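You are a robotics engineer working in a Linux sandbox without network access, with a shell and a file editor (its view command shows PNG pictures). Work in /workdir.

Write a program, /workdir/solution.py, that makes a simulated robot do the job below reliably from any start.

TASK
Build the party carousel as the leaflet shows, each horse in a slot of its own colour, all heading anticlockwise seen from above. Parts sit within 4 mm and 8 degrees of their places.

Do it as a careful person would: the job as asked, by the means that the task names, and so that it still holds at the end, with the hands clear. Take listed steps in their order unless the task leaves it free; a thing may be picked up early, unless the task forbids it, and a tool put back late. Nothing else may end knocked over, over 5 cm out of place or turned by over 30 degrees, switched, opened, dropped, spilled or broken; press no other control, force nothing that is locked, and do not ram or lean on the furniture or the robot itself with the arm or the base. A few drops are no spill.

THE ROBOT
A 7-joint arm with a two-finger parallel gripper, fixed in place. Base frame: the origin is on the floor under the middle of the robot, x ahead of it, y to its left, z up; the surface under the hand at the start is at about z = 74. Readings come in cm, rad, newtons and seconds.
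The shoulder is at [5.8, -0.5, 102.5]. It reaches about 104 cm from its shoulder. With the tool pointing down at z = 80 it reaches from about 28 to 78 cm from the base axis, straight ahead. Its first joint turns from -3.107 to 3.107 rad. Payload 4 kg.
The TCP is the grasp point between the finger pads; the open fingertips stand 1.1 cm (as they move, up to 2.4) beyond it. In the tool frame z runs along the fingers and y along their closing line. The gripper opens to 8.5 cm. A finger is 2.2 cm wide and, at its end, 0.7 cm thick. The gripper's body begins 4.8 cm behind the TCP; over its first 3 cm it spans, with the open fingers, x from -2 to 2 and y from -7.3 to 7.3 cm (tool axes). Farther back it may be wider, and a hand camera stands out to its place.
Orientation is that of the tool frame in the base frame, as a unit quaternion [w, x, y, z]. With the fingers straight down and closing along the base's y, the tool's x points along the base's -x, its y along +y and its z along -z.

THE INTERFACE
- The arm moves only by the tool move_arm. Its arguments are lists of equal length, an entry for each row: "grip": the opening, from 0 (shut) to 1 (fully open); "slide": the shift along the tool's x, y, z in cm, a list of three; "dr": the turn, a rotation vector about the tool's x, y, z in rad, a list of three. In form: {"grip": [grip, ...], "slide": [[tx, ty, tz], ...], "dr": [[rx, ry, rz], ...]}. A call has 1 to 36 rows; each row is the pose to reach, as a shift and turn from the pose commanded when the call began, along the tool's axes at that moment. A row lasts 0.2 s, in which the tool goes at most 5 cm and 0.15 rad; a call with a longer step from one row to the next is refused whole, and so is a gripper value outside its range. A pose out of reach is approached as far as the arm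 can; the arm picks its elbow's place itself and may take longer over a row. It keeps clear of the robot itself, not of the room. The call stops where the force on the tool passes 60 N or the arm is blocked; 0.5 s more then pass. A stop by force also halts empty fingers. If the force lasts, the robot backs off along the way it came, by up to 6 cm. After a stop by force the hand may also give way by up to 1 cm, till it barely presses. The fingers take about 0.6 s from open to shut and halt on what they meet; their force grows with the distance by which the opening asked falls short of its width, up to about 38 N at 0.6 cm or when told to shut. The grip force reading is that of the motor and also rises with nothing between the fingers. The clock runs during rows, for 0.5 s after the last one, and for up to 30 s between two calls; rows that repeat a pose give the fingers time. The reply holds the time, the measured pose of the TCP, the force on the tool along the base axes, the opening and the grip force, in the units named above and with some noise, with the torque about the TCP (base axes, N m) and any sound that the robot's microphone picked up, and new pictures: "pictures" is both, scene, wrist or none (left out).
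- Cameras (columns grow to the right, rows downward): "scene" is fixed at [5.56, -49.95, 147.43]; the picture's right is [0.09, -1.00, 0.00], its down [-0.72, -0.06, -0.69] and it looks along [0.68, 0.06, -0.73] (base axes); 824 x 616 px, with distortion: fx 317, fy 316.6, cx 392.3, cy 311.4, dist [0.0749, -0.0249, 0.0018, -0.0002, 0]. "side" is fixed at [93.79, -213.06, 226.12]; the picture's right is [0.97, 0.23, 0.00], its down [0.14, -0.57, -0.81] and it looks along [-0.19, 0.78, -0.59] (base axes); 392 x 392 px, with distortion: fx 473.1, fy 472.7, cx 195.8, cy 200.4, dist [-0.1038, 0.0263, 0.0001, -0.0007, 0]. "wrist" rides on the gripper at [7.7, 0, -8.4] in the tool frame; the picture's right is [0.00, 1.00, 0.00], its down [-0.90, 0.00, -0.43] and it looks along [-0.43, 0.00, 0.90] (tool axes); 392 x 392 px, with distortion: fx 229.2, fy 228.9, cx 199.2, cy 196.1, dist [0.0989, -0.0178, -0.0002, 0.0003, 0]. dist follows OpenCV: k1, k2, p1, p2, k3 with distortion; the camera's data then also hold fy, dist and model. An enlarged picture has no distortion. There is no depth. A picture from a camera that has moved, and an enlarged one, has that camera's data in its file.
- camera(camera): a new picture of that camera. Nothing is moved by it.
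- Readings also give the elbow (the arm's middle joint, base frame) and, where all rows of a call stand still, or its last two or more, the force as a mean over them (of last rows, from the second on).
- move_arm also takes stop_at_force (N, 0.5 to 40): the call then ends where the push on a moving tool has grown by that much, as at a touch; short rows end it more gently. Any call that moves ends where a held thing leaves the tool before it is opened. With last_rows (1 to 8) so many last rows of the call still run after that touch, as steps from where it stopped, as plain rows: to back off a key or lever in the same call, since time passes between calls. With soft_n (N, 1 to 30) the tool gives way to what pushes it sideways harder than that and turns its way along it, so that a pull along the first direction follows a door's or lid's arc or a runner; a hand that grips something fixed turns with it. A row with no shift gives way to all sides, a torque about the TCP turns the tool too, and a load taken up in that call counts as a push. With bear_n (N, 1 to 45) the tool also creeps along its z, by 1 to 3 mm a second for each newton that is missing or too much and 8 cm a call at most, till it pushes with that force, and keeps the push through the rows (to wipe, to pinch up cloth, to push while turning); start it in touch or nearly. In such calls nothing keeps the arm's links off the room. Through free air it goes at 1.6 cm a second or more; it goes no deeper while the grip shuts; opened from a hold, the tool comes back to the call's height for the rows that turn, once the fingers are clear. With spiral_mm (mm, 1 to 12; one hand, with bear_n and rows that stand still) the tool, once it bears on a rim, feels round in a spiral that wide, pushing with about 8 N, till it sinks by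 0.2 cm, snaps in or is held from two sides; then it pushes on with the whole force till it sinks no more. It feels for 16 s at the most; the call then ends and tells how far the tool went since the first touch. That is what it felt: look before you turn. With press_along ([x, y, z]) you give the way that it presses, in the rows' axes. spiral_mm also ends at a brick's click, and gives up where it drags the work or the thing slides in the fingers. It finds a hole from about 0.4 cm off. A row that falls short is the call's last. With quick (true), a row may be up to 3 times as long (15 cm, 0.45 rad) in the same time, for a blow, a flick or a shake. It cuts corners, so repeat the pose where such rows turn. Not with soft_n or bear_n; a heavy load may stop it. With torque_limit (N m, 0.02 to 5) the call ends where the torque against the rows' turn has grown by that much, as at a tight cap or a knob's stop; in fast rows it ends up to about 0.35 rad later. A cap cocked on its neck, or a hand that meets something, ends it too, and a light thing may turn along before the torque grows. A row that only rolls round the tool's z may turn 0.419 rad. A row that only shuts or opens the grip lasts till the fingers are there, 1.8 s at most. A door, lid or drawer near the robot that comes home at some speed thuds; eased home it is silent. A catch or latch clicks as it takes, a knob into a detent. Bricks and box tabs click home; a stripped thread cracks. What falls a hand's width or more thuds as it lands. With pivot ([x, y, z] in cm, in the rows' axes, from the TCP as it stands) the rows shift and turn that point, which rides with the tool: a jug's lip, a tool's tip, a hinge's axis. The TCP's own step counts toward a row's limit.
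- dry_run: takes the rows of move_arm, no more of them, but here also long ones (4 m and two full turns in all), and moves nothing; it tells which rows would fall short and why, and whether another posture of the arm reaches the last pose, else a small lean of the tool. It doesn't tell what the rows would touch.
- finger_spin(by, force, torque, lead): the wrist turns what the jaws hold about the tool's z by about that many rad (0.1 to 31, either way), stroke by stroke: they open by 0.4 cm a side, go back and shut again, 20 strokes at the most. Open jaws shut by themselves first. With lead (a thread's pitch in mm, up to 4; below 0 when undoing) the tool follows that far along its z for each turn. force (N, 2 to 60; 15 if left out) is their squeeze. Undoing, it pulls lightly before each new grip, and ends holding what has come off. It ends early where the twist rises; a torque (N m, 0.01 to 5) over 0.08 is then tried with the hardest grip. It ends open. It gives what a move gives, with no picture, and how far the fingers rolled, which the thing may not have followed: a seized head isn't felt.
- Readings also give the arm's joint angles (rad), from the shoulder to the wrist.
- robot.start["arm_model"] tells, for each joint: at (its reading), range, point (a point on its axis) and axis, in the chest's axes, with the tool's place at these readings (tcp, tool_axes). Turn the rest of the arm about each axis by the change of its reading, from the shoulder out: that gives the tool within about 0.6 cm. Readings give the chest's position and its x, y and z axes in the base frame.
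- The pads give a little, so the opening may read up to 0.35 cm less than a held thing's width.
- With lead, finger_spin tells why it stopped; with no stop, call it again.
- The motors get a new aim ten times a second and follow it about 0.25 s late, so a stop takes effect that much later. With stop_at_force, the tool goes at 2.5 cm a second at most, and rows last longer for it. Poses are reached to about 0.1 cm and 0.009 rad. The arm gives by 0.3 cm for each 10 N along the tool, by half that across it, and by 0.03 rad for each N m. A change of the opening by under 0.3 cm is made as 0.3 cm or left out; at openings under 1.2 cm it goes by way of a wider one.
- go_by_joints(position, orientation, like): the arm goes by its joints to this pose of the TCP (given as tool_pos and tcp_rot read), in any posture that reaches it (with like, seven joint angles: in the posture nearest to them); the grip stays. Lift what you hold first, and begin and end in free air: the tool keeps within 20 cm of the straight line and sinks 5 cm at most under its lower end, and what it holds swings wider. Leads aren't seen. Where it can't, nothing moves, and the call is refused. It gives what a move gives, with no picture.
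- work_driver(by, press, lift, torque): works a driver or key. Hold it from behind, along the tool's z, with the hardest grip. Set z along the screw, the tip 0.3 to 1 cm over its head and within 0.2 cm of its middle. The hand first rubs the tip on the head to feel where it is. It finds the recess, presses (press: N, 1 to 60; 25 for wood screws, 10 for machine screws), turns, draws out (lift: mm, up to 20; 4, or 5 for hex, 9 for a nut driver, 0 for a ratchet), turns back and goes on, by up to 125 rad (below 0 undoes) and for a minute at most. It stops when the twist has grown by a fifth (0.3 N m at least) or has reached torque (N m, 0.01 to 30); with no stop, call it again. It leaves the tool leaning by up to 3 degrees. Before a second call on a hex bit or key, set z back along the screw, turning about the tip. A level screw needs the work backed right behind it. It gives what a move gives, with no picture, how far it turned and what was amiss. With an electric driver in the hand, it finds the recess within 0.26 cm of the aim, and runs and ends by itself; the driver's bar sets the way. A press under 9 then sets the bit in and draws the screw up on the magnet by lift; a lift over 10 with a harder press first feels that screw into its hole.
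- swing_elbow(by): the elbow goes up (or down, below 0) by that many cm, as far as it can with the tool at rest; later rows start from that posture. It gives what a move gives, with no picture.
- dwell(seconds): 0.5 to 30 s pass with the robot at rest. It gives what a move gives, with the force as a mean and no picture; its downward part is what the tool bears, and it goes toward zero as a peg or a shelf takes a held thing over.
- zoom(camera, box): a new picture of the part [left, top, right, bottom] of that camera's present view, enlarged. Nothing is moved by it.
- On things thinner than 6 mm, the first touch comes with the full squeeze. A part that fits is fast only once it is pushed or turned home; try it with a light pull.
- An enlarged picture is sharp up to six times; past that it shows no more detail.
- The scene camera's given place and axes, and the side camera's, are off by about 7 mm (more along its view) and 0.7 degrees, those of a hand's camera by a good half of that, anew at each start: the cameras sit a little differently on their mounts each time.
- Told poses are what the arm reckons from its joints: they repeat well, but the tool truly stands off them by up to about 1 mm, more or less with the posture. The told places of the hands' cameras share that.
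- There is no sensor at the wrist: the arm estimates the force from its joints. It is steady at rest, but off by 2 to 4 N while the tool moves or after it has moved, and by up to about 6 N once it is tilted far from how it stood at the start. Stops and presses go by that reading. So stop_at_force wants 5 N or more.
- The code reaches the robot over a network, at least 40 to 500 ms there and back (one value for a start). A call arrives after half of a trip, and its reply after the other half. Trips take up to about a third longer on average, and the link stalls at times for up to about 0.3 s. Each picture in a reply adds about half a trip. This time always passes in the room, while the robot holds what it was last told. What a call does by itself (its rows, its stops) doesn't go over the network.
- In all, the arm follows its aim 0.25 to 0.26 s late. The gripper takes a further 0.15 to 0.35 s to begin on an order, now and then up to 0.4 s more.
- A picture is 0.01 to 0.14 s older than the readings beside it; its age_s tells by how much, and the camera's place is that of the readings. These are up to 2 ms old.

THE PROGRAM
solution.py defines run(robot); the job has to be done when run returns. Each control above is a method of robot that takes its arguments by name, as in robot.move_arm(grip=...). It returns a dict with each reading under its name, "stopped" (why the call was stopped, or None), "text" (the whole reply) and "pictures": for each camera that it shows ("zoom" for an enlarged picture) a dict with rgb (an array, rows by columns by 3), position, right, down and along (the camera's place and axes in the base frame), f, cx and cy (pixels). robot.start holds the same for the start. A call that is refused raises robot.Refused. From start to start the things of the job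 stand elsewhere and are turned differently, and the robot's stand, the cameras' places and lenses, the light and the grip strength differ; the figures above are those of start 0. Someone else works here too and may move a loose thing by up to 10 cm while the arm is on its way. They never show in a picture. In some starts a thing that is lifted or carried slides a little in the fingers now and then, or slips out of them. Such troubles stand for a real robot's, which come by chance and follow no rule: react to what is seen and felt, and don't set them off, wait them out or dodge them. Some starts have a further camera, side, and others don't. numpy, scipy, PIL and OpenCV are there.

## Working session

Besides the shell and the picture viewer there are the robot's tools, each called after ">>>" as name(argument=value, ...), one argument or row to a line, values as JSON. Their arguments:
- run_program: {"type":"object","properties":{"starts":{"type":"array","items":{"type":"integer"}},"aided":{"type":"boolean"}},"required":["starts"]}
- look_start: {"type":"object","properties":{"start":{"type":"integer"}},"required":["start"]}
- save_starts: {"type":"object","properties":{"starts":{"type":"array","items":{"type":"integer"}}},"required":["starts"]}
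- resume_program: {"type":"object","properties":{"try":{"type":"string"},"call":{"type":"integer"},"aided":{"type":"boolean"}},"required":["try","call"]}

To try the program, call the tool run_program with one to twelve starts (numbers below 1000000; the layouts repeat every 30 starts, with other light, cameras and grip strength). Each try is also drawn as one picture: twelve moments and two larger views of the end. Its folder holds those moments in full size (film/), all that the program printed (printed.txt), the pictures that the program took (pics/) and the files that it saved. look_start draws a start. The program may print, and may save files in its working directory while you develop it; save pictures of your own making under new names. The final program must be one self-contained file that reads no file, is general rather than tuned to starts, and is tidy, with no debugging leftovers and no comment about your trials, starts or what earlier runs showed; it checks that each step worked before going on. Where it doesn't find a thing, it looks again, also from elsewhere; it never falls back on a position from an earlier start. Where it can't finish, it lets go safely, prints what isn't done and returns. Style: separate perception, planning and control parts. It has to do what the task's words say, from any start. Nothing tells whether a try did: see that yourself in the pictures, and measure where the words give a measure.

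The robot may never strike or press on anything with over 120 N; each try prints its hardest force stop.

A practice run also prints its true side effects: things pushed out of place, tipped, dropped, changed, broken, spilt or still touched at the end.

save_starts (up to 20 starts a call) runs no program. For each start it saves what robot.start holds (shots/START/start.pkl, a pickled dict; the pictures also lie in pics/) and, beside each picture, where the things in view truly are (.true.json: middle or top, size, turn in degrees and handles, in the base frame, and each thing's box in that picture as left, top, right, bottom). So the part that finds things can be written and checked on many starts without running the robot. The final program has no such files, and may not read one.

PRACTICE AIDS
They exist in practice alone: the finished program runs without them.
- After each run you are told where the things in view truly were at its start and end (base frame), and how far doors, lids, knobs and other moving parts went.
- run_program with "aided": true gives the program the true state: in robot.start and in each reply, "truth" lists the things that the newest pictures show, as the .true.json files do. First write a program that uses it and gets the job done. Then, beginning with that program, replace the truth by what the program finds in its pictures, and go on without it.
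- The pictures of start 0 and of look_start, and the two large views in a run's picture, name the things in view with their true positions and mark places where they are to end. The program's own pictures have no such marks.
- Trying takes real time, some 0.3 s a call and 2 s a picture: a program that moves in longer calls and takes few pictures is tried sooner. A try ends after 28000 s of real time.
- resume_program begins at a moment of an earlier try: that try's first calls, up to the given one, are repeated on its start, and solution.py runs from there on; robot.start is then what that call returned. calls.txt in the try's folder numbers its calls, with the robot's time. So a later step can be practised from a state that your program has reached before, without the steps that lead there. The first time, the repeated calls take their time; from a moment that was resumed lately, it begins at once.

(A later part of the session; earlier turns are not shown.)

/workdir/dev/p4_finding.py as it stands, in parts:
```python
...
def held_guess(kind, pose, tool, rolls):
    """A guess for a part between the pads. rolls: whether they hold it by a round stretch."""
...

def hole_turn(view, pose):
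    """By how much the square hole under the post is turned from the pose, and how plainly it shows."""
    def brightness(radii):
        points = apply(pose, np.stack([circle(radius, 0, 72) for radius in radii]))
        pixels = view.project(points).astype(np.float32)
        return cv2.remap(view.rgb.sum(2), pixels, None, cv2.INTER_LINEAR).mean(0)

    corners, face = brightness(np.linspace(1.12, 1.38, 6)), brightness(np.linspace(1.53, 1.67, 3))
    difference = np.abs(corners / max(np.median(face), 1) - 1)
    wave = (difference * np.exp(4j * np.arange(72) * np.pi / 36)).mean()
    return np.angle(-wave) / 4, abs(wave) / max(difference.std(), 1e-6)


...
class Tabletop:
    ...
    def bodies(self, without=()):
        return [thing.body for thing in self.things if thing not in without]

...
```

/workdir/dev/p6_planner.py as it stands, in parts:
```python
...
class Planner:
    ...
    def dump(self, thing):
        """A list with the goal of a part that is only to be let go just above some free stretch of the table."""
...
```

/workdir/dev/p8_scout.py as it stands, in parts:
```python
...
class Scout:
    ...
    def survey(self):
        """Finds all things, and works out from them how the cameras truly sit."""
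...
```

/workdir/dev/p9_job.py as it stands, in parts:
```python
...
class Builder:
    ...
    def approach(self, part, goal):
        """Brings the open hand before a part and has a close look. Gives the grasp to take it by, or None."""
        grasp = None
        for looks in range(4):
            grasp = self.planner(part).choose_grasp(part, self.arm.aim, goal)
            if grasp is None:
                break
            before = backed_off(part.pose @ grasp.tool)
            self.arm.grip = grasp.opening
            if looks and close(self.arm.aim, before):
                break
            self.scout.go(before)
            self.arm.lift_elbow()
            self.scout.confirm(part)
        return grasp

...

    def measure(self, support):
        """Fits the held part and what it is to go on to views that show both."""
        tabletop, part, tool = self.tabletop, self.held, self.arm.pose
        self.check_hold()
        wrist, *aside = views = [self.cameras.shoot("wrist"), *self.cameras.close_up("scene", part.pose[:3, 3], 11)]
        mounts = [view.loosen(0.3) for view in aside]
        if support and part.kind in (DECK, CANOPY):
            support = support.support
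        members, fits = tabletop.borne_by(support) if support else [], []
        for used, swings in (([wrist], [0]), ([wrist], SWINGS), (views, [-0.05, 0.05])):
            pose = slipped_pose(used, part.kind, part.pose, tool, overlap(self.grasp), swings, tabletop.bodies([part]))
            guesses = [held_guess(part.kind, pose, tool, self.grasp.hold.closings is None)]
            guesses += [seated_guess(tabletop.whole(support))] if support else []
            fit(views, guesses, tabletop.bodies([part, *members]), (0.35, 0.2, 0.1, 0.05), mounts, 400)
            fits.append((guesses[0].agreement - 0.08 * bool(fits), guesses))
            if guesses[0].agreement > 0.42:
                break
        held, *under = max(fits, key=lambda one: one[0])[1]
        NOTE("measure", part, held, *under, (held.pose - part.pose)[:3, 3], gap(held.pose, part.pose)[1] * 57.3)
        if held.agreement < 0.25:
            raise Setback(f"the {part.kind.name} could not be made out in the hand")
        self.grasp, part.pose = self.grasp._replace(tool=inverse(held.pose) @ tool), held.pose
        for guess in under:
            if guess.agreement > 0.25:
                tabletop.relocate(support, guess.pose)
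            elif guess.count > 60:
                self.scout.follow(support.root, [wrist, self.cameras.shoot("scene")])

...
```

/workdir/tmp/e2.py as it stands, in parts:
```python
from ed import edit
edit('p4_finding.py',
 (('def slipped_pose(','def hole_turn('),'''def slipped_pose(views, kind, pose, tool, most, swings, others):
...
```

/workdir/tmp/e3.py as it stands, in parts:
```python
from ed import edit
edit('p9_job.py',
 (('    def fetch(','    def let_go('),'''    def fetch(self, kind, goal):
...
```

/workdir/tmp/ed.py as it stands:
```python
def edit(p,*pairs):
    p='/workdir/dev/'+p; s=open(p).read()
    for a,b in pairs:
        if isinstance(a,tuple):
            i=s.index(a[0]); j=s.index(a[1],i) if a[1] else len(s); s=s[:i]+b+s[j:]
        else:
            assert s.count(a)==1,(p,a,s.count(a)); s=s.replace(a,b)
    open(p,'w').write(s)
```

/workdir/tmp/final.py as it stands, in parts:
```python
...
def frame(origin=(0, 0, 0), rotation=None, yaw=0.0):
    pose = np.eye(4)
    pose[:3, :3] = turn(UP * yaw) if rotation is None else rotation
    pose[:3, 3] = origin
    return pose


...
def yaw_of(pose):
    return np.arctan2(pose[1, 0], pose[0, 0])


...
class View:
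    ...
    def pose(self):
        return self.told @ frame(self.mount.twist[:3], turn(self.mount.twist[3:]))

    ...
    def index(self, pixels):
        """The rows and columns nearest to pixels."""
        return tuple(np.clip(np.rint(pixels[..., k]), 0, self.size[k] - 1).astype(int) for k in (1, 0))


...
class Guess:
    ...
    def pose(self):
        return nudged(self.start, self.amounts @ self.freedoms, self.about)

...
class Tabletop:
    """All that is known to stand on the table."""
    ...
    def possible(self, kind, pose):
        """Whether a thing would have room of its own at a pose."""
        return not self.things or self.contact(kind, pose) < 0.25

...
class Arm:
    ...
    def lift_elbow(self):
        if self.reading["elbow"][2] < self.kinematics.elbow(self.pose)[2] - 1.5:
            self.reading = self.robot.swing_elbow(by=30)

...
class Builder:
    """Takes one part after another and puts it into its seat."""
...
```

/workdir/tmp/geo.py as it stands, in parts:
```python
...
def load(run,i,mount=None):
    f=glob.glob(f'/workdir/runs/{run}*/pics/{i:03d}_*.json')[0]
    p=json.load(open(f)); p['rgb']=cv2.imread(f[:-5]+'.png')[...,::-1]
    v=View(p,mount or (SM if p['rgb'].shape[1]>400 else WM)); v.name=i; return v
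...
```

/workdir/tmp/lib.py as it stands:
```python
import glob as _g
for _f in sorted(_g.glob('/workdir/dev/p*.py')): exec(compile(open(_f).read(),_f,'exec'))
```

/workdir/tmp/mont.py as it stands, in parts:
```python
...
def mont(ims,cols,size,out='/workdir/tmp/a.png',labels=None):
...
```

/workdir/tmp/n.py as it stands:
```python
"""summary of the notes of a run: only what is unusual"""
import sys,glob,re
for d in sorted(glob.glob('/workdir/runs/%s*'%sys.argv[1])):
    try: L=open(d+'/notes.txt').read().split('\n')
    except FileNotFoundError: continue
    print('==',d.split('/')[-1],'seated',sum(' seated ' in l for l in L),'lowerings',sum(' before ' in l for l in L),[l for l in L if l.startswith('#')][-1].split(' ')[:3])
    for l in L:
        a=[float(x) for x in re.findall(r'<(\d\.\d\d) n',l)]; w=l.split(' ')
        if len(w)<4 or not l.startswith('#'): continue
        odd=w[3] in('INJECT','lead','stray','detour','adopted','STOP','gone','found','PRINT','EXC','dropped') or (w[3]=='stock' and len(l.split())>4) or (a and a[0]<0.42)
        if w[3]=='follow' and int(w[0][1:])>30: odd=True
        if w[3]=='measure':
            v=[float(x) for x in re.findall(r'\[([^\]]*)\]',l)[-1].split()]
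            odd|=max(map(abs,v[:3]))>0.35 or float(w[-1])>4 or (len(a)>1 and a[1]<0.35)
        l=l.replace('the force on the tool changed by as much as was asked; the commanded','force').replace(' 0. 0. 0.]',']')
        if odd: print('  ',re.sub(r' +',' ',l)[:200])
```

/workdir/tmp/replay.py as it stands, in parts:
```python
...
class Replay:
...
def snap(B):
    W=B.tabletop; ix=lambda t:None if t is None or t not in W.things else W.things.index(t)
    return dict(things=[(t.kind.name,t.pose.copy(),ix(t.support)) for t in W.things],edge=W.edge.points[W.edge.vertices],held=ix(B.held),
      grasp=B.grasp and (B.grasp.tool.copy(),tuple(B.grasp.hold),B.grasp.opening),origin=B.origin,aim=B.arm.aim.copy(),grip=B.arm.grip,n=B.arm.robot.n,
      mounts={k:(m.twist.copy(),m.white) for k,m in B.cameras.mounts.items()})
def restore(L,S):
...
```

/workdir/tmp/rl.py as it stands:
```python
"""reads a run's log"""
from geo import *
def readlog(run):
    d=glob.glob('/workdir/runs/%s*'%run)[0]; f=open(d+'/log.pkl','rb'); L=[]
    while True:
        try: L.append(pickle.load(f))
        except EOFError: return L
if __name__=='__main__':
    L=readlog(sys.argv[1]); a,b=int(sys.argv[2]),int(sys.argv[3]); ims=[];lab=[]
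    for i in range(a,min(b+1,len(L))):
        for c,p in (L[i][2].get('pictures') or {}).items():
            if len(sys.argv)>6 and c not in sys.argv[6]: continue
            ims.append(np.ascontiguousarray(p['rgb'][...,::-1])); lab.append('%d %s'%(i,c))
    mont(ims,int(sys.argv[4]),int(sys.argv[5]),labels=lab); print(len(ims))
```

```bash
cd /workdir; for s in 133 143 145; do echo == $s; grep -E " flag| canopy" runs/026_start$s/notes.txt | tail -12 | sed 's/  */ /g' | cut -c1-210; done; echo; grep "seated.*horse" runs/026_start145/notes.txt runs/026_start139/notes.txt | sed 's/  */ /g' | cut -c18-220
```

```text
== 133
#354 t698 c43 PRINT Setback: the flag slipped out of the fingers.
#364 t718 c55 lead flag 0.83 [62.77 33.65 74.94][-65.4 67.7 -50.1]
#374 t750 c63 stray flag 0.83 [62.77 33.66 74.93][-62.3 69.9 -46.7]
#374 t750 c63 found flag [62.77 33.66 74.9 ][-64.1 68.5 -48.8]
#376 t765 c63 inspect flag <0.94 n123 [ 0.02 -0.03 0. 0. 0. 0.21]>
#379 t769 c63 last flag <0.94 n137 [ 0.02 -0.01 0. 0. 0. -0.01]>
#381 t775 c63 grip flag 1.78 [62.81 33.61 74.9 ][-64.2 68.4 -48.7] [65.28 34.13 76.67][179. 18.7 -0. ]
#386 t787 c63 measure flag <0.73 n295 [ 0.07 -0.07 -0.07 -0.05 -0.17 1.22]> <0.92 n328 [ 0.08 -0.13 0.03 0. 0. -0.17]> [ 0.08 -0.06 -0.03] 1.24
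#389 t790 c64 measure flag <0.73 n255 [-0. 0.01 -0. -0.04 0.17 -0.14]> <0.87 n318 [ 0. -0. 0. 0. 0. 0.]> [0.01 0.04 0. ] 0.22
#391 t794 c64 before flag [48.95 27.57 95.25][ -0. -0. -105.4] [48.94 27.56 96.76][ -0.2 0.1 -105.4]
#392 t798 c64 after flag [48.95 27.57 95.25][ -0. -0. -105.4] [48.93 27.53 95.26][ -0.1 -0.1 -105.4]
#396 t803 c64 seated flag <0.95 n206 [-0.03 -0.05 0. -0.17 0.11 -0.36]> <0.73 n144 [-0. 0.02 0.02 0. 0. -0.01]> [ 0.07 -0.01 -0.01][-0.1 -0.2 -0.4]
== 143
#359 t645 c51 before canopy [46.58 18.74 92.02][ 0. 0. -41.3] [46.6 18.7 93.81][ -0.4 -0.1 -41.2]
#360 t648 c51 after canopy [46.58 18.74 92.02][ 0. 0. -41.3] [46.64 18.77 91.97][ -0.2 -0.1 -41.2]
#364 t653 c52 seated canopy <0.90 n568 [ 0.01 0. -0. 0.11 0.04 0.14]> <0.57 n94 [0. 0.01 0. 0. 0. 0.46]> [ 0.01 -0. -0.01][ 0.1 0.1 -0.3]
#366 t658 c52 inspect flag <0.93 n85 [ 0.09 -0.08 -0. 0. 0. -18.77]>
#369 t664 c53 inspect flag <0.87 n70 [-0.02 0.01 -0. 0. 0. -0.53]>
#372 t667 c53 last flag <0.91 n78 [-0.02 0.03 -0. 0. 0. -0.07]>
#374 t672 c53 grip flag 1.80 [62.09 28.35 74. ][ 0. 0. 57.2] [62.09 28.35 77.89][158. 86.2 0. ]
#378 t680 c57 measure flag <0.38 n163 [-0.03 -0.02 -0.02 -0.43 0.45 -1.52]> <0.91 n539 [ 0.06 -0.02 -0.01 0. 0. 0. ]> [-0.05 -0.04 -0.04] 1.64
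#381 t685 c60 measure flag <0.29 n140 [-0.01 0. -0. 0.21 -0.21 -1.01]> <0.92 n512 [-0.02 -0. 0. 0. 0. 0. ]> [-0. 0.02 0.02] 1.06
#386 t695 c60 before flag [46.62 18.73 95.21][ 0. 0. 49.3] [46.66 18.72 96.68][-0.2 0.3 49.2]
#387 t698 c60 after flag [46.62 18.73 95.21][ 0. 0. 49.3] [46.66 18.78 95.16][-0.1 0.2 49.2]
#391 t702 c61 seated flag <0.48 n121 [ 0.02 0.04 0.02 -0.02 -0.04 5.7 ]> <0.74 n177 [-0.02 0. 0. 0. 0. -0.02]> [ 0.05 -0. 0.01][-0. -0. 5.7]
== 145
#336 t674 c41 before canopy [52.52 18.93 92. ][0. 0. 0.1] [52.48 18.92 93.78][-0.4 0.2 -0.2]
#337 t678 c41 after canopy [52.52 18.93 92. ][0. 0. 0.1] [52.57 18.95 92.03][-0.3 0.1 -0.2]
#341 t683 c41 seated canopy <0.90 n593 [-0.03 0.03 0.01 0.2 0.04 -0.55]> <0.55 n86 [0.02 0.02 0. 0. 0. 0.31]> [-0.05 0.01 0.01][ 0.2 0. -0.9]
#343 t690 c42 inspect flag <0.50 n80 [-0.02 -0.14 0. 0. 0. -0.31]>
#347 t697 c43 inspect flag <0.70 n70 [ 0.02 0.01 -0. 0. 0. 2.06]>
#350 t701 c43 last flag <0.48 n84 [0. 0. 0. 0. 0. 0.14]>
#352 t707 c43 grip flag 1.80 [86.12 23.68 74. ][ 0. 0. 137.6] [85.5 24.01 78.05][158. -38.5 53.6]
#357 t720 c47 measure flag <0.40 n188 [ 0.01 -0.01 0.07 -0.07 0.21 -1.43]> <0.88 n449 [-0.06 0.01 -0.02 0. 0. -0.02]> [-0. -0.02 0.07] 1.45
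#360 t727 c50 measure flag <0.31 n158 [-0. -0. 0.03 0.22 0.02 0.08]> <0.86 n431 [-0.01 0.01 -0.02 0. 0. -0.02]> [-0. 0.01 0.02] 0.24
#363 t735 c50 before flag [52.47 18.96 95.17][ -0. -0. -134.6] [52.45 18.93 96.64][ -0.3 -0.8 -135. ]
#364 t738 c50 after flag [52.47 18.96 95.17][ -0. -0. -134.6] [52.53 18.95 95.21][ -0.1 -0.6 -134.9]
#368 t743 c51 seated flag <0.35 n146 [ 0.01 0.01 -0. 0.01 -0.05 -1.45]> <0.74 n166 [-0.01 -0.01 0. 0. 0. 0.03]> [-0.03 0.01 -0.01][ 0. 0. -1.5]

/notes.txt:#61 t149 c20 seated pink horse <0.74 n324 [ 0.01 0.04 -0.06 0.19 0.25 -0.26]> <0.70 n403 [ 0.01 -0. 0. 0. 0. 0.06]> [ 0.02 -0.02 -0.06][ 0. -0.3 -0.3]
/notes.txt:#85 t197 c21 seated blue horse <0.84 n407 [ 0.01 -0.03 -0.05 -3.61 -0.97 0.22]> <0.72 n364 [ 0.02 -0.01 -0. 0. 0. 0.1 ]> [ 0. 0.02 -0.05][3.7 0. 0.1]
/notes.txt:#109 t241 c22 seated green horse <0.84 n290 [ 0.01 0.01 -0.04 0.15 0.07 -0.29]> <0.76 n374 [ 0.02 -0.01 -0. 0. 0. 0.02]> [-0.02 -0.02 -0.04][-0.1 0.1 -0.3]
/notes.txt:#133 t284 c23 seated pink horse <0.74 n307 [ 0.04 0.02 0.03 -1.48 1.99 -0.49]> <0.76 n365 [ 0.03 -0.02 0.01 0. 0. 0.04]> [-0.03 0.03 0.02][-2.5 0.3 -0.5]
/notes.txt:#158 t330 c25 seated blue horse <0.65 n294 [ 0.06 0.02 -0.06 -0.32 -0.19 -0.5 ]> <0.67 n355 [ 0.04 -0.04 0.01 0. 0. -0.06]> [ 0.04 0.05 -0.07][-0.4 -0.1 -0.4]
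/notes.txt:#182 t377 c26 seated green horse <0.84 n334 [ 0.05 0.01 -0.12 0.24 -0.16 -0.05]> <0.69 n332 [ 0.01 -0. 0.01 0. 0. 0.06]> [ 0.01 -0.04 -0.12][-0.1 -0.3 -0.1]
/notes.txt:#58 t109 c18 seated pink horse <0.82 n365 [ 0.04 -0.01 -0.1 -3.82 0.05 0.08]> <0.81 n398 [ 0.03 -0. 0. 0. 0. 0. ]> [-0.01 0.01 -0.1 ][ 3.8 -0. 0.1]
/notes.txt:#80 t142 c19 seated blue horse <0.62 n311 [-0.02 0.01 -0.1 0.01 -0.01 0.03]> <0.80 n364 [-0.01 0.03 -0. 0. 0. -0.01]> [ 0.03 0. -0.1 ][0. 0. 0.]
/notes.txt:#104 t175 c20 seated green horse <0.88 n371 [ 0.08 -0.03 -0.11 -0.08 0.11 -0.03]> <0.80 n335 [0.03 0.01 0. 0. 0. 0.06]> [ 0.04 0.02 -0.12][-0.1 -0. -0.1]
/notes.txt:#125 t208 c22 seated pink horse <0.79 n306 [ 0.01 0.05 -0.08 0.26 0.05 0.42]> <0.81 n365 [0.02 0.03 0.01 0. 0. 0.05]> [-0.02 0.02 -0.09][0.3 0. 0.4]
/notes.txt:#151 t251 c23 seated blue horse <0.78 n290 [ 0.02 0.02 -0.09 0.11 0.01 0.13]> <0.81 n316 [ 0.03 0.03 -0. 0. 0. 0.01]> [-0.01 0. -0.09][ 0.1 -0.1 0.1]
/notes.txt:#171 t282 c24 seated green horse <0.86 n307 [-0.01 0.01 -0.07 -0.22 -0.31 0.15]> <0.79 n354 [-0. 0.02 0. 0. 0. 0.03]> [-0.01 0.01 -0.07][-0.2 0.3 0.1]
```

```bash
cd /workdir; python3 tmp/n.py 026 | grep -v "INJECT\| lead \| found " | cut -c1-175 | head -110
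```

```text
== 026_start132 seated 15 lowerings 15 ['#386', 't619', 'c53']
   #121 t202 c25 measure pink horse <0.74 n438 [ 0.08 -0.06 -0.13 0.06 -0.02 -0.14]> <0.82 n386 [-0. -0.01 0. 0. 0. 0.05]> [ 0.1 -0.04 -0.59] 0.16
   #130 t213 c25 STOP stopped in row 12: force po [0.1 0.1 0.6]
   #170 t278 c27 measure green horse <0.84 n432 [ 0.04 0.07 -0.14 0.17 -0.03 -0.06]> <0.76 n318 [-0.03 0.02 0. 0. 0. 0.13]> [ 0.07 0.09 -0.63] 0.19
   #176 t286 c28 STOP stopped in row 12: force po [0. 0. 1.2]
   #191 t308 c29 measure deck <0.64 n449 [ 0.01 -0.07 0.03 -0.1 0.04 -4.7 ]> <0.53 n78 [-0.03 -0.07 0. 0. 0. -0.15]> [ 0.01 -0.07 0.02] 4.70
   #271 t434 c36 STOP stopped in row 12: the held thing left the tool; the commanded pose is now the measured on [-1. 1. -0.5]
   #271 t434 c36 dropped jar [64.48 26.24 92.54][ 0.1 -0.2 -4. ] 0.00
   #271 t434 c36 PRINT Setback: the jar slipped out of the fingers.
   #291 t469 c45 stray jar 0.49 [66.16 34.64 74.21][ 0.1 -0.8 -17.2]
   #375 t604 c53 measure flag <0.75 n223 [ 0.1 0.07 -0.33 -1.48 2.38 -3.01]> <0.91 n418 [ 0.02 0.02 0.03 0. 0. -0.03]> [-0.02 -0. -0.07] 4.12
   #381 t612 c53 STOP stopped in row 12: force po [ 0.2 -0.9 0.2]
   #386 t619 c53 PRINT The carousel is built.
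== 026_start133 seated 15 lowerings 15 ['#397', 't810', 'c64']
   #354 t698 c43 STOP stopped in row 4: the held thing left the tool; the commanded pose is now the measured one [-1.1 0. 1.3]
   #354 t698 c43 dropped flag [61.42 34.37 84.05][ 2.6 -2.8 -18.5] 0.00
   #354 t698 c43 PRINT Setback: the flag slipped out of the fingers.
   #374 t750 c63 stray flag 0.83 [62.77 33.66 74.93][-62.3 69.9 -46.7]
   #397 t810 c64 PRINT The carousel is built.
== 026_start135 seated 15 lowerings 15 ['#375', 't647', 'c45']
   #184 t330 c27 last deck <0.03 n205 [-0.05 0.05 -0. 0. 0. -0.02]>
   #185 t332 c27 PRINT Setback: the deck has moved.
   #187 t334 c27 inspect deck <0.04 n230 [-0.2 -0.03 -0. 0. 0. 1.55]>
   #188 t334 c29 PRINT Setback: the deck was not where it had been.
   #375 t647 c45 PRINT The carousel is built.
== 026_start136 seated 15 lowerings 16 ['#396', 't625', 'c45']
   #146 t250 c25 measure blue horse <0.76 n385 [-0.09 -0.05 -0.17 -0.13 0.15 0.62]> <0.74 n286 [-0.02 -0.03 0. 0. 0. 0.17]> [-0.1 -0.11 -0.58] 0.65
   #155 t260 c26 STOP stopped in row 13: force po [-2.9 -1.2 -0.6]
   #306 t475 c37 last post <0.41 n204 [-0.02 0.02 0. 0. 0. 0. ]>
   #353 t553 c43 detour flag False None 1.80 0.53
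   #369 t578 c43 PRINT Setback: the flag first had to be put where it can be taken.
   #382 t604 c44 measure flag <0.96 n274 [ 0.12 0.08 0.09 0.04 -0.02 4.36]> <0.77 n537 [0.07 0.07 0.05 0. 0. 0.04]> [0.07 0.11 0.02] 4.36
   #391 t614 c44 STOP stopped in row 10: force po [-0.9 -2.7 -1.1]
   #396 t625 c45 PRINT The carousel is built.
== 026_start137 seated 15 lowerings 15 ['#385', 't792', 'c78']
   #33 t132 c41 follow base <0.65 n185 [ 0.09 0.07 -0. 0. 0. 0.29]> [ 43.14 -14.66 74.01][ 0. 0. 91.8] [ 43.22 -14.59 74.01][ 0. 0. 92.1]
   #33 t132 c41 stock deck
   #47 t166 c48 measure column <0.58 n273 [-0.01 0.02 0. 0.4 -0.78 -6.11]> <0.80 n404 [ 0.04 0.01 -0.02 0. 0. -0. ]> [0.18 0.04 0.27] 6.17
   #56 t181 c48 STOP stopped in row 14: force po [0. 1.2 2.7]
   #214 t466 c61 measure deck <0.63 n445 [-0.02 -0. 0.02 -0.23 0.03 -0.05]> <0.68 n111 [ 0.06 0.2 0.01 0. 0. -0.02]> [-0.02 -0.01 -0.51] 0.23
   #220 t480 c61 STOP stopped in row 26: force po [-0.6 -0.6 1.7]
   #385 t792 c78 PRINT The carousel is built.
== 026_start138 seated 16 lowerings 16 ['#439', 't781', 'c103']
   #46 t111 c20 STOP stopped in row 30: the held thing left the tool; the commanded pose is now the measured on [-1.6 -0.7 0.5]
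   #46 t111 c20 dropped pink horse [49.76 25.3 82.52][ -0. 0.1 141.2] 0.00
   #46 t111 c20 PRINT Setback: the pink horse slipped out of the fingers.
   #66 t157 c48 stray pink horse 0.76 [49.54 32.8 74.26][ 48.4 -94.7 -95.2]
   #75 t188 c52 PRINT Setback: the fingers did not close properly on the pink horse.
   #95 t234 c77 stray pink horse 0.75 [48.91 31.86 74.25][ 48.9 -94. -94.2]
   #104 t263 c78 detour pink horse False rack 0.74 0.92
   #117 t280 c79 PRINT Setback: the pink horse first had to be put where it can be taken.
   #287 t543 c89 measure jar <0.79 n175 [-0.02 -0. -0.02 -0.75 -0.04 -0. ]> <0.69 n344 [-0.04 0.12 0.01 0. 0. 0.07]> [-0.03 -0.05 -0.57] 0.75
   #409 t730 c101 STOP stopped in row 13: force po [-1.1 -1. 1.6]
   #439 t781 c103 PRINT The carousel is built.
== 026_start139 seated 15 lowerings 15 ['#371', 't597', 'c42']
   #201 t330 c26 last jar <0.00 n171 [ 0. -0. 0. 0. 0. 0.]>
   #202 t332 c26 PRINT Setback: the jar has moved.
   #204 t333 c26 inspect jar <0.00 n155 [0. 0. 0.]>
   #205 t333 c27 PRINT Setback: the jar was not where it had been.
   #371 t597 c42 PRINT The carousel is built.
== 026_start141 seated 15 lowerings 15 ['#359', 't692', 'c48']
   #201 t398 c31 STOP stopped in row 25: force po [-3.2 -1.6 -0.1]
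   #359 t692 c48 PRINT The carousel is built.
== 026_start143 seated 15 lowerings 15 ['#392', 't706', 'c61']
   #102 t204 c20 STOP stopped in row 12: force po [-1.1 -0.8 2.4]
   #138 t264 c23 measure blue horse <0.78 n383 [ 0. -0.03 -0.03 0.1 -0.01 0.02]> <0.76 n358 [-0.02 0.02 0. 0. 0. -0.03]> [-0. -0.02 -0.77] 0.10
   #145 t274 c23 STOP stopped in row 13: force po [-0.4 0.7 -0.6]
   #206 t377 c27 measure jar <0.78 n179 [ 0.03 -0.01 -0.05 -0.61 -0.27 0. ]> <0.67 n322 [0.03 0.22 0. 0. 0. 0.27]> [ 0.05 -0.05 -1.07] 0.67
   #215 t389 c28 STOP stopped in row 12: force po [ 0. -0.9 2.3]
   #320 t568 c37 STOP stopped in row 15: the held thing left the tool; the commanded pose is now the measured on [-0.2 -1.6 -0.6]
   #320 t568 c37 dropped canopy [44.21 35.27 98.95][ 0.7 0.1 -13.6] 0.00
   #320 t568 c37 PRINT Setback: the canopy slipped out of the fingers.
   #340 t608 c49 stray canopy 0.82 [40.68 35.36 74.56][-2.6 3.3 -9.6]
   #378 t680 c57 measure flag <0.38 n163 [-0.03 -0.02 -0.02 -0.43 0.45 -1.52]> <0.91 n539 [ 0.06 -0.02 -0.01 0. 0. 0. ]> [-0.05 -0.04 -0.04] 1.64
   #381 t685 c60 measure flag <0.29 n140 [-0.01 0. -0. 0.21 -0.21 -1.01]> <0.92 n512 [-0.02 -0. 0. 0. 0. 0. ]> [-0. 0.02 0.02] 1.06
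   #392 t706 c61 PRINT The carousel is built.
== 026_start145 seated 15 lowerings 15 ['#369', 't748', 'c51']
   #357 t720 c47 measure flag <0.40 n188 [ 0.01 -0.01 0.07 -0.07 0.21 -1.43]> <0.88 n449 [-0.06 0.01 -0.02 0. 0. -0.02]> [-0. -0.02 0.07] 1.45
   #360 t727 c50 measure flag <0.31 n158 [-0. -0. 0.03 0.22 0.02 0.08]> <0.86 n431 [-0.01 0.01 -0.02 0. 0. -0.02]> [-0. 0.01 0.02] 0.24
   #368 t743 c51 seated flag <0.35 n146 [ 0.01 0.01 -0. 0.01 -0.05 -1.45]> <0.74 n166 [-0.01 -0.01 0. 0. 0. 0.03]> [-0.03 0.01 -0.01][ 0. 0. -1.5]
   #369 t748 c51 PRINT The carousel is built.
== 026_start147 seated 15 lowerings 16 ['#502', 't864', 'c82']
   #96 t180 c22 measure green horse <0.81 n414 [-0.02 -0.01 -0.02 -0.01 -0.04 -0.48]> <0.63 n381 [ 0.04 0.04 -0.01 0. 0. -0.02]> [-0.03 -0.01 -0.8 ] 0.48
   #105 t190 c22 STOP stopped in row 12: force po [ 0.1 -1.6 2.1]
   #121 t218 c23 measure pink horse <0.75 n441 [ 0.02 -0.02 -0.02 0.21 0.17 -0.3 ]> <0.70 n371 [ 0. 0.06 -0. 0. 0. 0.01]> [ 0. 0.02 -0.51] 0.40
   #130 t229 c24 STOP stopped in row 13: force po [-0.7 -1.2 0.7]
   #241 t402 c30 STOP stopped in row 11: the held thing left the tool; the commanded pose is now the measured on [-1.1 -0.6 0. ]
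   #241 t402 c30 dropped jar [26.31 58.39 95.54][ 0.2 -0.1 -1.5] 1.95
   #241 t402 c30 PRINT Setback: the jar slipped out of the fingers.
   #261 t436 c37 stray jar 0.82 [24.27 59.48 74. ][0. 0. 0.]
   #291 t489 c39 PRINT Setback: the fingers did not close properly on the jar.
   #311 t526 c46 stray jar 0.80 [28.43 53.34 74. ][0. 0. 0.]
   #362 t608 c50 STOP stopped in row 8: the held thing left the tool; the commanded pose is now the measured one [ 0.3 -2.1 -2.5]
   #362 t608 c50 dropped post [83.84 20.47 96.45][ 0.1 -0.5 0.1] 0.00
   #362 t608 c50 PRINT Setback: the post slipped out of the fingers.
   #382 t647 c58 stray post 0.77 [86.96 26.3 75.87][-51.2 79.3 50.2]
   #390 t667 c61 detour post False None 3.60 0.72
   #402 t683 c62 PRINT Setback: the post first had to be put where it can be taken.
   #411 t701 c63 STOP stopped in row 7: the held thing left the tool; the commanded pose is now the measured one [ 1.1 -0.7 -0.1]
   #411 t701 c63 dropped post [64.18 0.81 94.19][-35.1 84.6 35. ] 0.00
   #411 t701 c63 PRINT Setback: the post slipped out of the fingers.
   #431 t736 c74 stray post 0.65 [72.28 2.93 75.76][-27.9 87.4 33.1]
   #492 t848 c82 measure flag <0.95 n65 [-0.04 0.04 -0.03 0.2 0.05 0.14]> <0.88 n395 [-0.02 0.01 -0. 0. 0. 0.02]> [-0.08 0.02 -0.52] 0.25
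   #502 t864 c82 PRINT The carousel is built.
== 026_start149 seated 15 lowerings 15 ['#354', 't575', 'c43']
   #354 t575 c43 PRINT The carousel is built.
```

```bash
cd /workdir; cat > tmp/m2.py <<'EOF'
from rl import *
ims=[];lab=[]
for run,idx in (('026_start143',(366,369,372,377,378,390)),('026_start145',(343,347,350,356,357,367))):
    L=readlog(run)
    for i in idx:
        for c,p in (L[i][2].get('pictures') or {}).items():
            ims.append(np.ascontiguousarray(p['rgb'][...,::-1])); lab.append('%d %s'%(i,c))
mont(ims,6,300,labels=lab)
EOF
python3 tmp/m2.py
```

```text
(no output)
```

View /workdir/tmp/a.png

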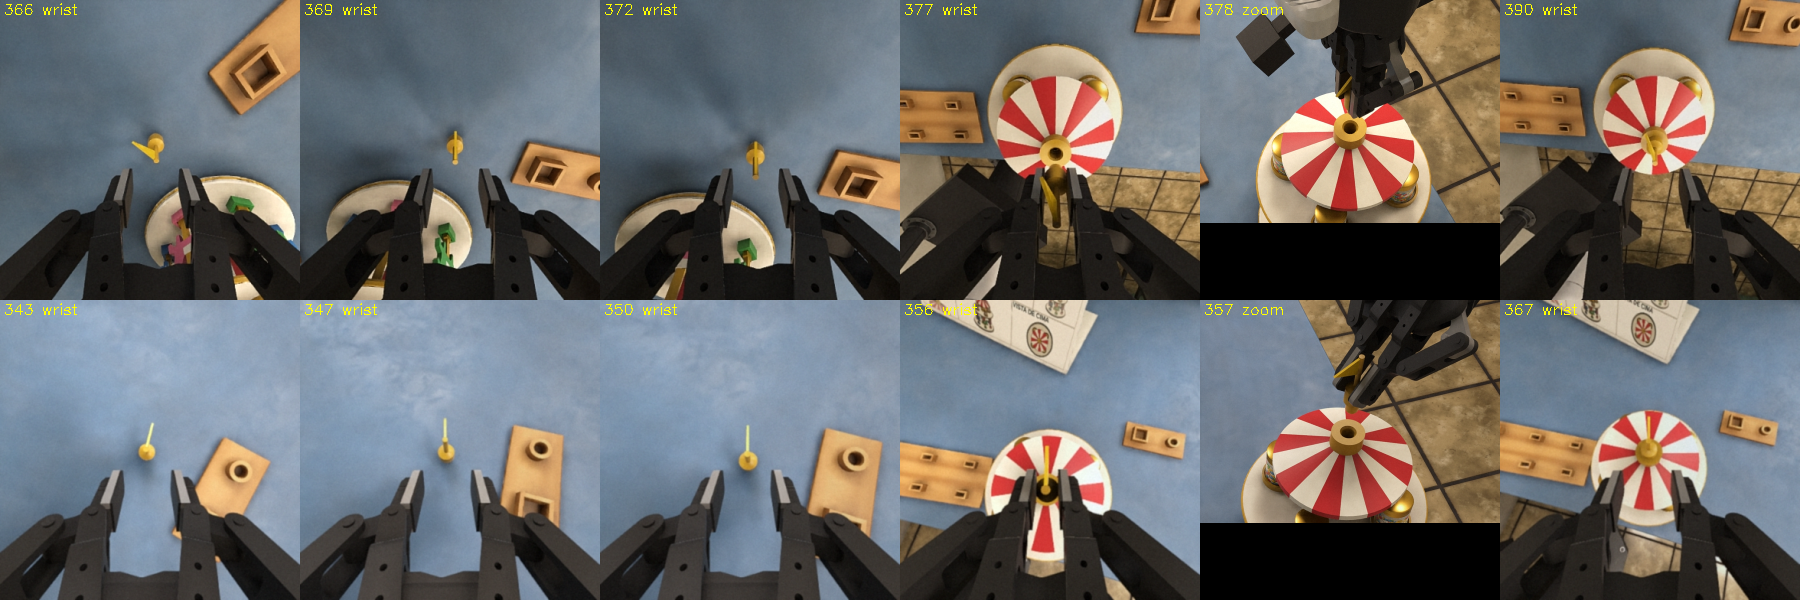

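```bash
cd /workdir; cat > tmp/fl1.py <<'EOF'
from replay import *
lib.NOTE=lambda *a:0; lib.print=lambda *a:0; m0=Builder.measure
for run in sys.argv[1:]:
    L=readlog(run); D=[]
    def measure(s,support):
        if s.held.kind is FLAG: D.append(dict(snap(s),support=None if support is None else s.tabletop.things.index(support)))
        return m0(s,support)
    Builder.measure=measure
    try: lib.run(Replay(L))
    except (End,Setback) as e: print(run,'ended',e)
    pickle.dump(D,open('/workdir/tmp/flag_%s.pkl'%run,'wb')); print(run,len(D),flush=True)
EOF
export OMP_NUM_THREADS=1; (python3 tmp/fl1.py 026_start{132,133,135,136,137,138} > tmp/o1.txt 2>&1 &) ; python3 tmp/fl1.py 026_start{139,141,143,145,147,149} > tmp/o2.txt 2>&1; sleep 45; cat tmp/o1.txt tmp/o2.txt
```

```text
026_start132 2
026_start133 2
026_start135 2
026_start136 4
026_start137 2
026_start139 2
026_start141 2
026_start143 2
026_start145 2
026_start147 2
026_start149 2
```

```bash
cd /workdir; cat > tmp/e9.py <<'EOF'
import sys; sys.path.insert(0,'/workdir/tmp')
from ed import edit
edit('p4_finding.py',('''def hole_turn(view, pose):''','''def spun_guess(views, kind, guess, tool, others):
    """A guess for a part held by a round stretch, or a better one with the part turned about its axis."""
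    rivals = [held_guess(kind, guess.pose @ frame(yaw=k * np.pi / 12), tool, True) for k in range(24)]
    for rival in rivals:
        fit(views, [rival], others, (0.35, 0.2, 0.1, 0.05), count=200)
    return max([guess, *rivals], key=lambda one: one.agreement + 0.08 * (one is guess))


def hole_turn(view, pose):'''))
edit('p9_job.py',('''        held, *under = max(fits, key=lambda one: one[0])[1]
''','''        held, *under = max(fits, key=lambda one: one[0])[1]
        if part.kind is FLAG:
            held = spun_guess(views, FLAG, held, tool, tabletop.bodies([part]))
'''))
EOF
python3 tmp/e9.py; cat > tmp/fl2.py <<'EOF'
from replay import *
np.set_printoptions(precision=2,suppress=True,linewidth=200)
TRUE={'132':-42,'133':-106,'135':-47,'136':136,'137':2,'138':51,'139':-90,'141':-46,'143':70,'145':60,'147':136,'149':87}
def note(tag,th,*a):
    if tag=='measure': print('   %.2f n%d'%(a[0].agreement,a[0].count),a[-2],'turned %.0f'%a[-1],'yaw %.0f'%np.degrees(yaw_of(a[0].pose)),end='')
lib.NOTE=note
for f in sorted(glob.glob('/workdir/tmp/flag_026*.pkl')):
    run=f.split('flag_')[1][:-4]; L=readlog(run); print(run,'true',TRUE[run[-3:]])
    for S in pickle.load(open(f,'rb')):
        B=restore(L,S); t=time.process_time()
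        B.measure(None if S['support'] is None else B.tabletop.things[S['support']]); print(' %.1fs'%(time.process_time()-t))
EOF
OMP_NUM_THREADS=1 python3 tmp/fl2.py
```

```text
026_start132 true -42Traceback (most recent call last):
  File "/workdir/tmp/fl2.py", line 10, in <module>
    B=restore(L,S); t=time.process_time()
                      ^^^^
NameError: name 'time' is not defined. Did you forget to import 'time'?
```

```bash
cd /workdir; sed -i '1a import time' tmp/fl2.py; OMP_NUM_THREADS=1 python3 tmp/fl2.py
```

```text
026_start132 true -42
   0.75 n223 [-0.02 -0.   -0.07] turned 4 yaw -46 2.8s
   0.74 n195 [ 0.04  0.03 -0.03] turned 0 yaw -43 2.7s
026_start133 true -106
   0.73 n295 [ 0.08 -0.06 -0.03] turned 1 yaw -104 1.6s
   0.73 n255 [0.01 0.04 0.  ] turned 0 yaw -105 1.9s
026_start135 true -47
   0.85 n259 [ 0.01 -0.01 -0.02] turned 0 yaw -47 1.8s
   0.82 n227 [-0.02 -0.01 -0.03] turned 0 yaw -47 1.9s
026_start136 true 136
   0.85 n106 [ 0.01 -0.02  0.07] turned 1 yaw 45 0.8s
   0.86 n112 [ 0.01 -0.01  0.  ] turned 1 yaw 45 0.8s
   0.96 n274 [0.07 0.11 0.02] turned 4 yaw 140 1.5s
   0.90 n225 [-0.03 -0.05 -0.01] turned 0 yaw 136 1.8s
026_start137 true 2
   0.75 n296 [-0.01 -0.   -0.01] turned 1 yaw 1 1.4s
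   0.75 n255 [ 0.   -0.01 -0.05] turned 0 yaw 2 1.7s
026_start138 true 51
   0.69 n239 [ 0.01 -0.02  0.05] turned 3 yaw 54 1.5s
   0.69 n220 [ 0.02 -0.   -0.02] turned 0 yaw 51 1.8s
026_start139 true -90
   0.86 n198 [-0.03  0.02 -0.07] turned 0 yaw -89 1.9s
   0.91 n158 [ 0.01 -0.    0.07] turned 0 yaw -90 2.0s
026_start141 true -46
   0.74 n82 [ 0.01  0.03 -0.03] turned 0 yaw -46 2.1s
   0.78 n55 [ 0.01 -0.03 -0.02] turned 0 yaw -46 2.2s
026_start143 true 70
   0.74 n95 [-0.03 -0.02 -0.  ] turned 18 yaw 68 3.6s
   0.56 n78 [-0.    0.03  0.03] turned 20 yaw 69 4.1s
026_start145 true 60
   0.83 n144 [ 0.   -0.04  0.04] turned 166 yaw 59 3.9s
   0.93 n123 [ 0.   -0.    0.01] turned 164 yaw 61 4.0s
026_start147 true 136
   0.89 n149 [ 0.03  0.03 -0.03] turned 1 yaw 137 2.0s
   0.95 n65 [-0.08  0.02 -0.52] turned 0 yaw 136 2.2s
026_start149 true 87
   0.63 n195 [ 0.   -0.02  0.1 ] turned 1 yaw 88 1.9s
   0.79 n167 [ 0.04 -0.01 -0.03] turned 0 yaw 87 2.1s
```

```bash
cd /workdir; cat > tmp/e9.py <<'EOF'
import sys; sys.path.insert(0,'/workdir/tmp')
from ed import edit
edit('p9_job.py',('''    def measure(self, support):
        """Fits the held part and what it is to go on to views that show both."""''','''    def measure(self, support, may_have_spun=False):
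        """Fits the held part and what it is to go on to views that show both."""'''),
('''        if part.kind is FLAG:
            held = spun_guess(views, FLAG, held, tool, tabletop.bodies([part]))
''','''        if may_have_spun:
            held = spun_guess(views, part.kind, held, tool, tabletop.bodies([part]))
'''),
('''            self.arm.lift_elbow()
            self.measure(goal.support)
''','''            self.arm.lift_elbow()
            self.measure(goal.support, may_have_spun=part.kind is FLAG)
'''))
EOF
python3 tmp/e9.py; head -12 runs/026_start137/notes.txt | cut -c1-200; grep -n "deck" runs/026_start137/notes.txt | head -5 | cut -c1-200; python3 tmp/rl.py 026_start137 0 24 6 300
```

```text
#33 t132 c41 follow base <0.65 n185 [ 0.09  0.07 -0.    0.    0.    0.29]> [ 43.14 -14.66  74.01][ 0.   0.  91.8] [ 43.22 -14.59  74.01][ 0.   0.  92.1]
#33 t132 c41 stock  deck
#35 t140 c44 inspect column <0.79 n253 [ 0.01 -0.08  0.   -0.05 -0.57  0.15]>
#38 t147 c45 inspect column <0.63 n203 [-0.18 -0.09  0.    0.27  3.07 -0.86]>
#41 t152 c48 last column <0.62 n211 [ 0.01 -0.01  0.   -0.02 -0.16 -0.07]>
#43 t158 c48 grip column 3.56 [ 54.56 -24.03  75.79][-38.3  99.3  94.7] [ 56.09 -15.37  77.24][ 89.7 -79.   28.1]
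#47 t166 c48 measure column <0.58 n273 [-0.01  0.02  0.    0.4  -0.78 -6.11]> <0.80 n404 [ 0.04  0.01 -0.02  0.    0.   -0.  ]> [0.18 0.04 0.27] 6.17
#50 t169 c48 measure column <0.63 n297 [-0.   -0.01 -0.02  0.32 -0.09 -0.14]> <0.79 n386 [ 0.02  0.02 -0.02  0.    0.    0.  ]> [ 0.    0.03 -0.04] 0.37
#55 t177 c48 before column [ 43.21 -14.61  75.89][ 0.   0.  91.7] [ 43.2  -14.65  77.74][ 0.2  0.3 91.4]
#56 t181 c48 STOP  stopped in row 14: the force on the tool changed by as much as was asked; the commanded po [0.  1.2 2.7]
#56 t181 c48 after column [ 43.21 -14.61  75.89][ 0.   0.  91.7] [ 43.18 -14.66  76.03][ 0.1  0.2 91.4]
#60 t185 c48 seated column <0.87 n325 [-0.06  0.05 -0.06  0.23 -0.17  0.13]> <0.81 n398 [-0.05  0.02  0.    0.    0.    0.02]> [ 0.03  0.01 -0.06][-0.2 -0.2  0.1]
2:#33 t132 c41 stock  deck
61:#203 t442 c60 found deck [ 39.24 -45.13  74.  ][ 0.   0.  52.7]
62:#205 t449 c60 inspect deck <0.69 n227 [-0.14 -0.04 -0.    0.    0.   -0.11]>
63:#208 t452 c60 last deck <0.67 n216 [ 0.02  0.   -0.    0.    0.    0.09]>
64:#210 t458 c60 grip deck 3.91 [ 39.12 -45.16  73.99][ 0.   0.  52.7] [ 39.12 -45.16  76.98][170.6 -57.5   0. ]
13
```

View /workdir/tmp/a.png

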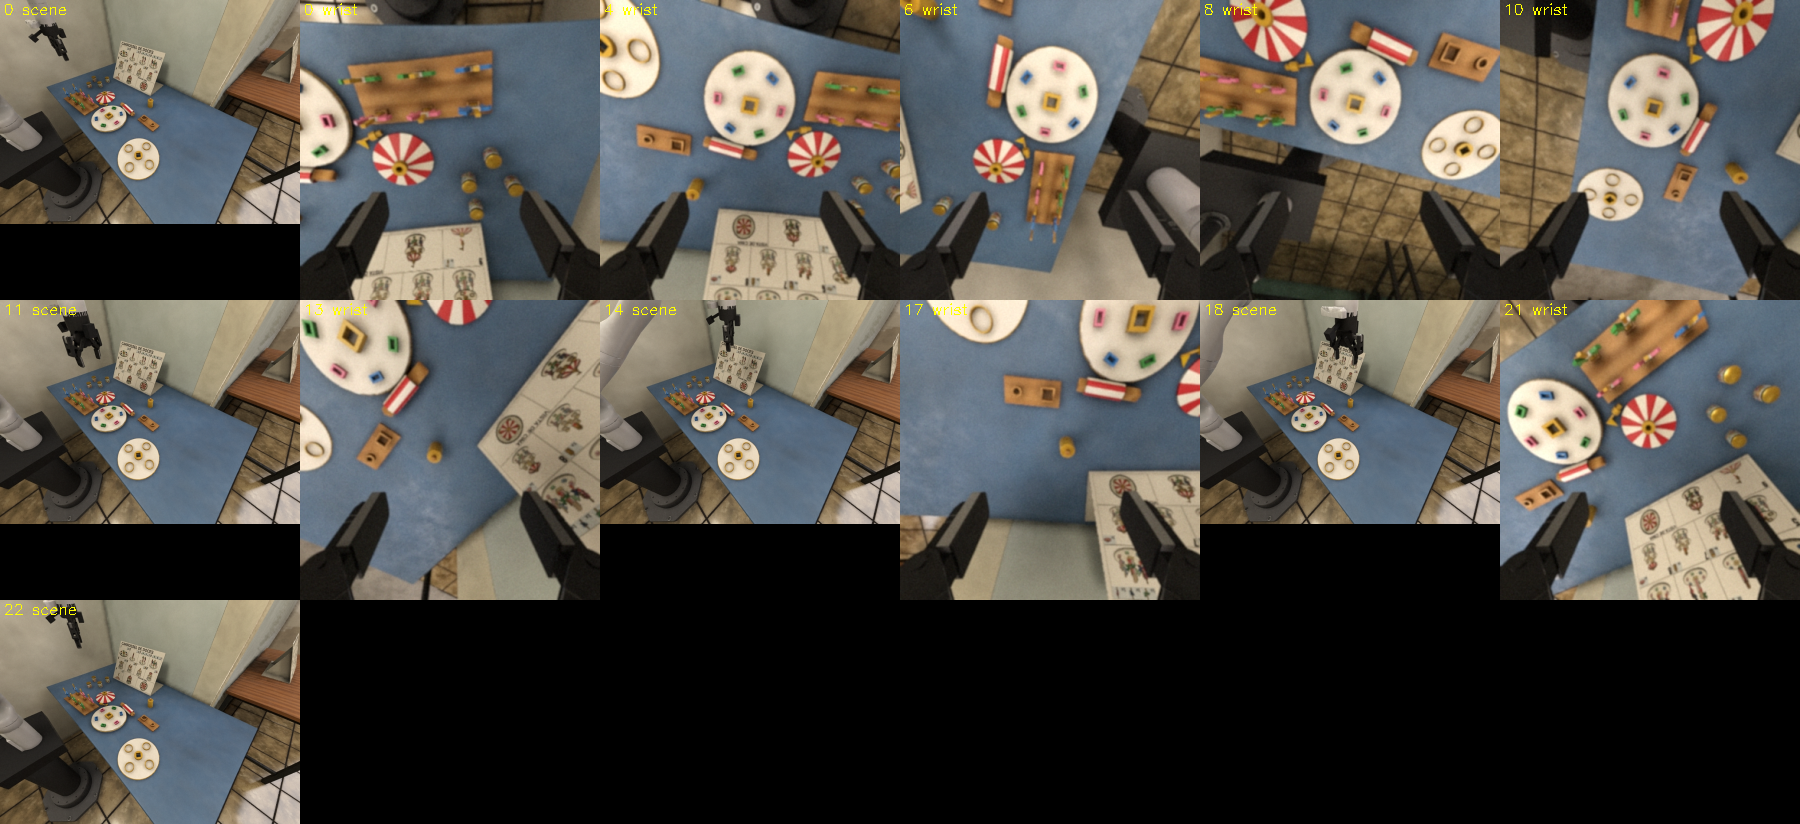

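```bash
cd /workdir; cat > tmp/sv.py <<'EOF'
from replay import *
np.set_printoptions(precision=2,suppress=True,linewidth=200)
lib.NOTE=lambda *a:0
s0=Tabletop.sightings
def s(W,views,kind,*a,**k):
    r=s0(W,views,kind,*a,**k)
    if kind.name in sys.argv[2]: print(kind.name,len(views),[('%.2f'%g.agreement,g.count,g.pose[:2,3].round(1),round(np.degrees(yaw_of(g.pose))),W.possible(kind,g.pose)) for g in r])
    return r
Tabletop.sightings=s
L=readlog(sys.argv[1]); B=Builder(Replay(L))
try: B.scout.survey()
except End as e: print(e)
print({k:(m.twist,m.white) for k,m in B.cameras.mounts.items()})
EOF
OMP_NUM_THREADS=1 python3 tmp/sv.py 026_start137 deck | sed 's/np.True_/T/g; s/array//g'
```

```text
deck 4 [('0.33', 655, ([ 39.3, -44.9]), 59, T)]
deck 5 [('0.34', 891, ([ 39.3, -45.1]), 66, T)]
deck 2 [('0.32', 239, ([ 39.3, -45.1]), 27, T), ('0.08', 239, ([ 33.3, -46. ]), 56, T)]
deck 3 [('0.31', 240, ([ 39.3, -45.1]), 27, T), ('0.07', 237, ([ 33.6, -45.8]), 44, T)]
deck 4 [('0.32', 239, ([ 39.3, -45.1]), 27, T), ('0.09', 239, ([ 33.3, -46.1]), 56, T)]
deck 5 [('0.32', 240, ([ 39.3, -45.1]), 27, T), ('0.05', 237, ([ 33.3, -45.9]), 11, T)]
{'scene': (([ 0.51,  0.3 ,  0.9 ,  0.  , -0.  ,  0.  ]), (np.float64(1.0751783847808838), np.float64(1.0), np.float64(0.878580874019815))), 'wrist': (([-0.13, -0.53,  0.52,  0.  ,  0.  ,  0.  ]), (np.float64(1.0936844795942307), np.float64(1.0), np.float64(0.867870512627816)))}
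```

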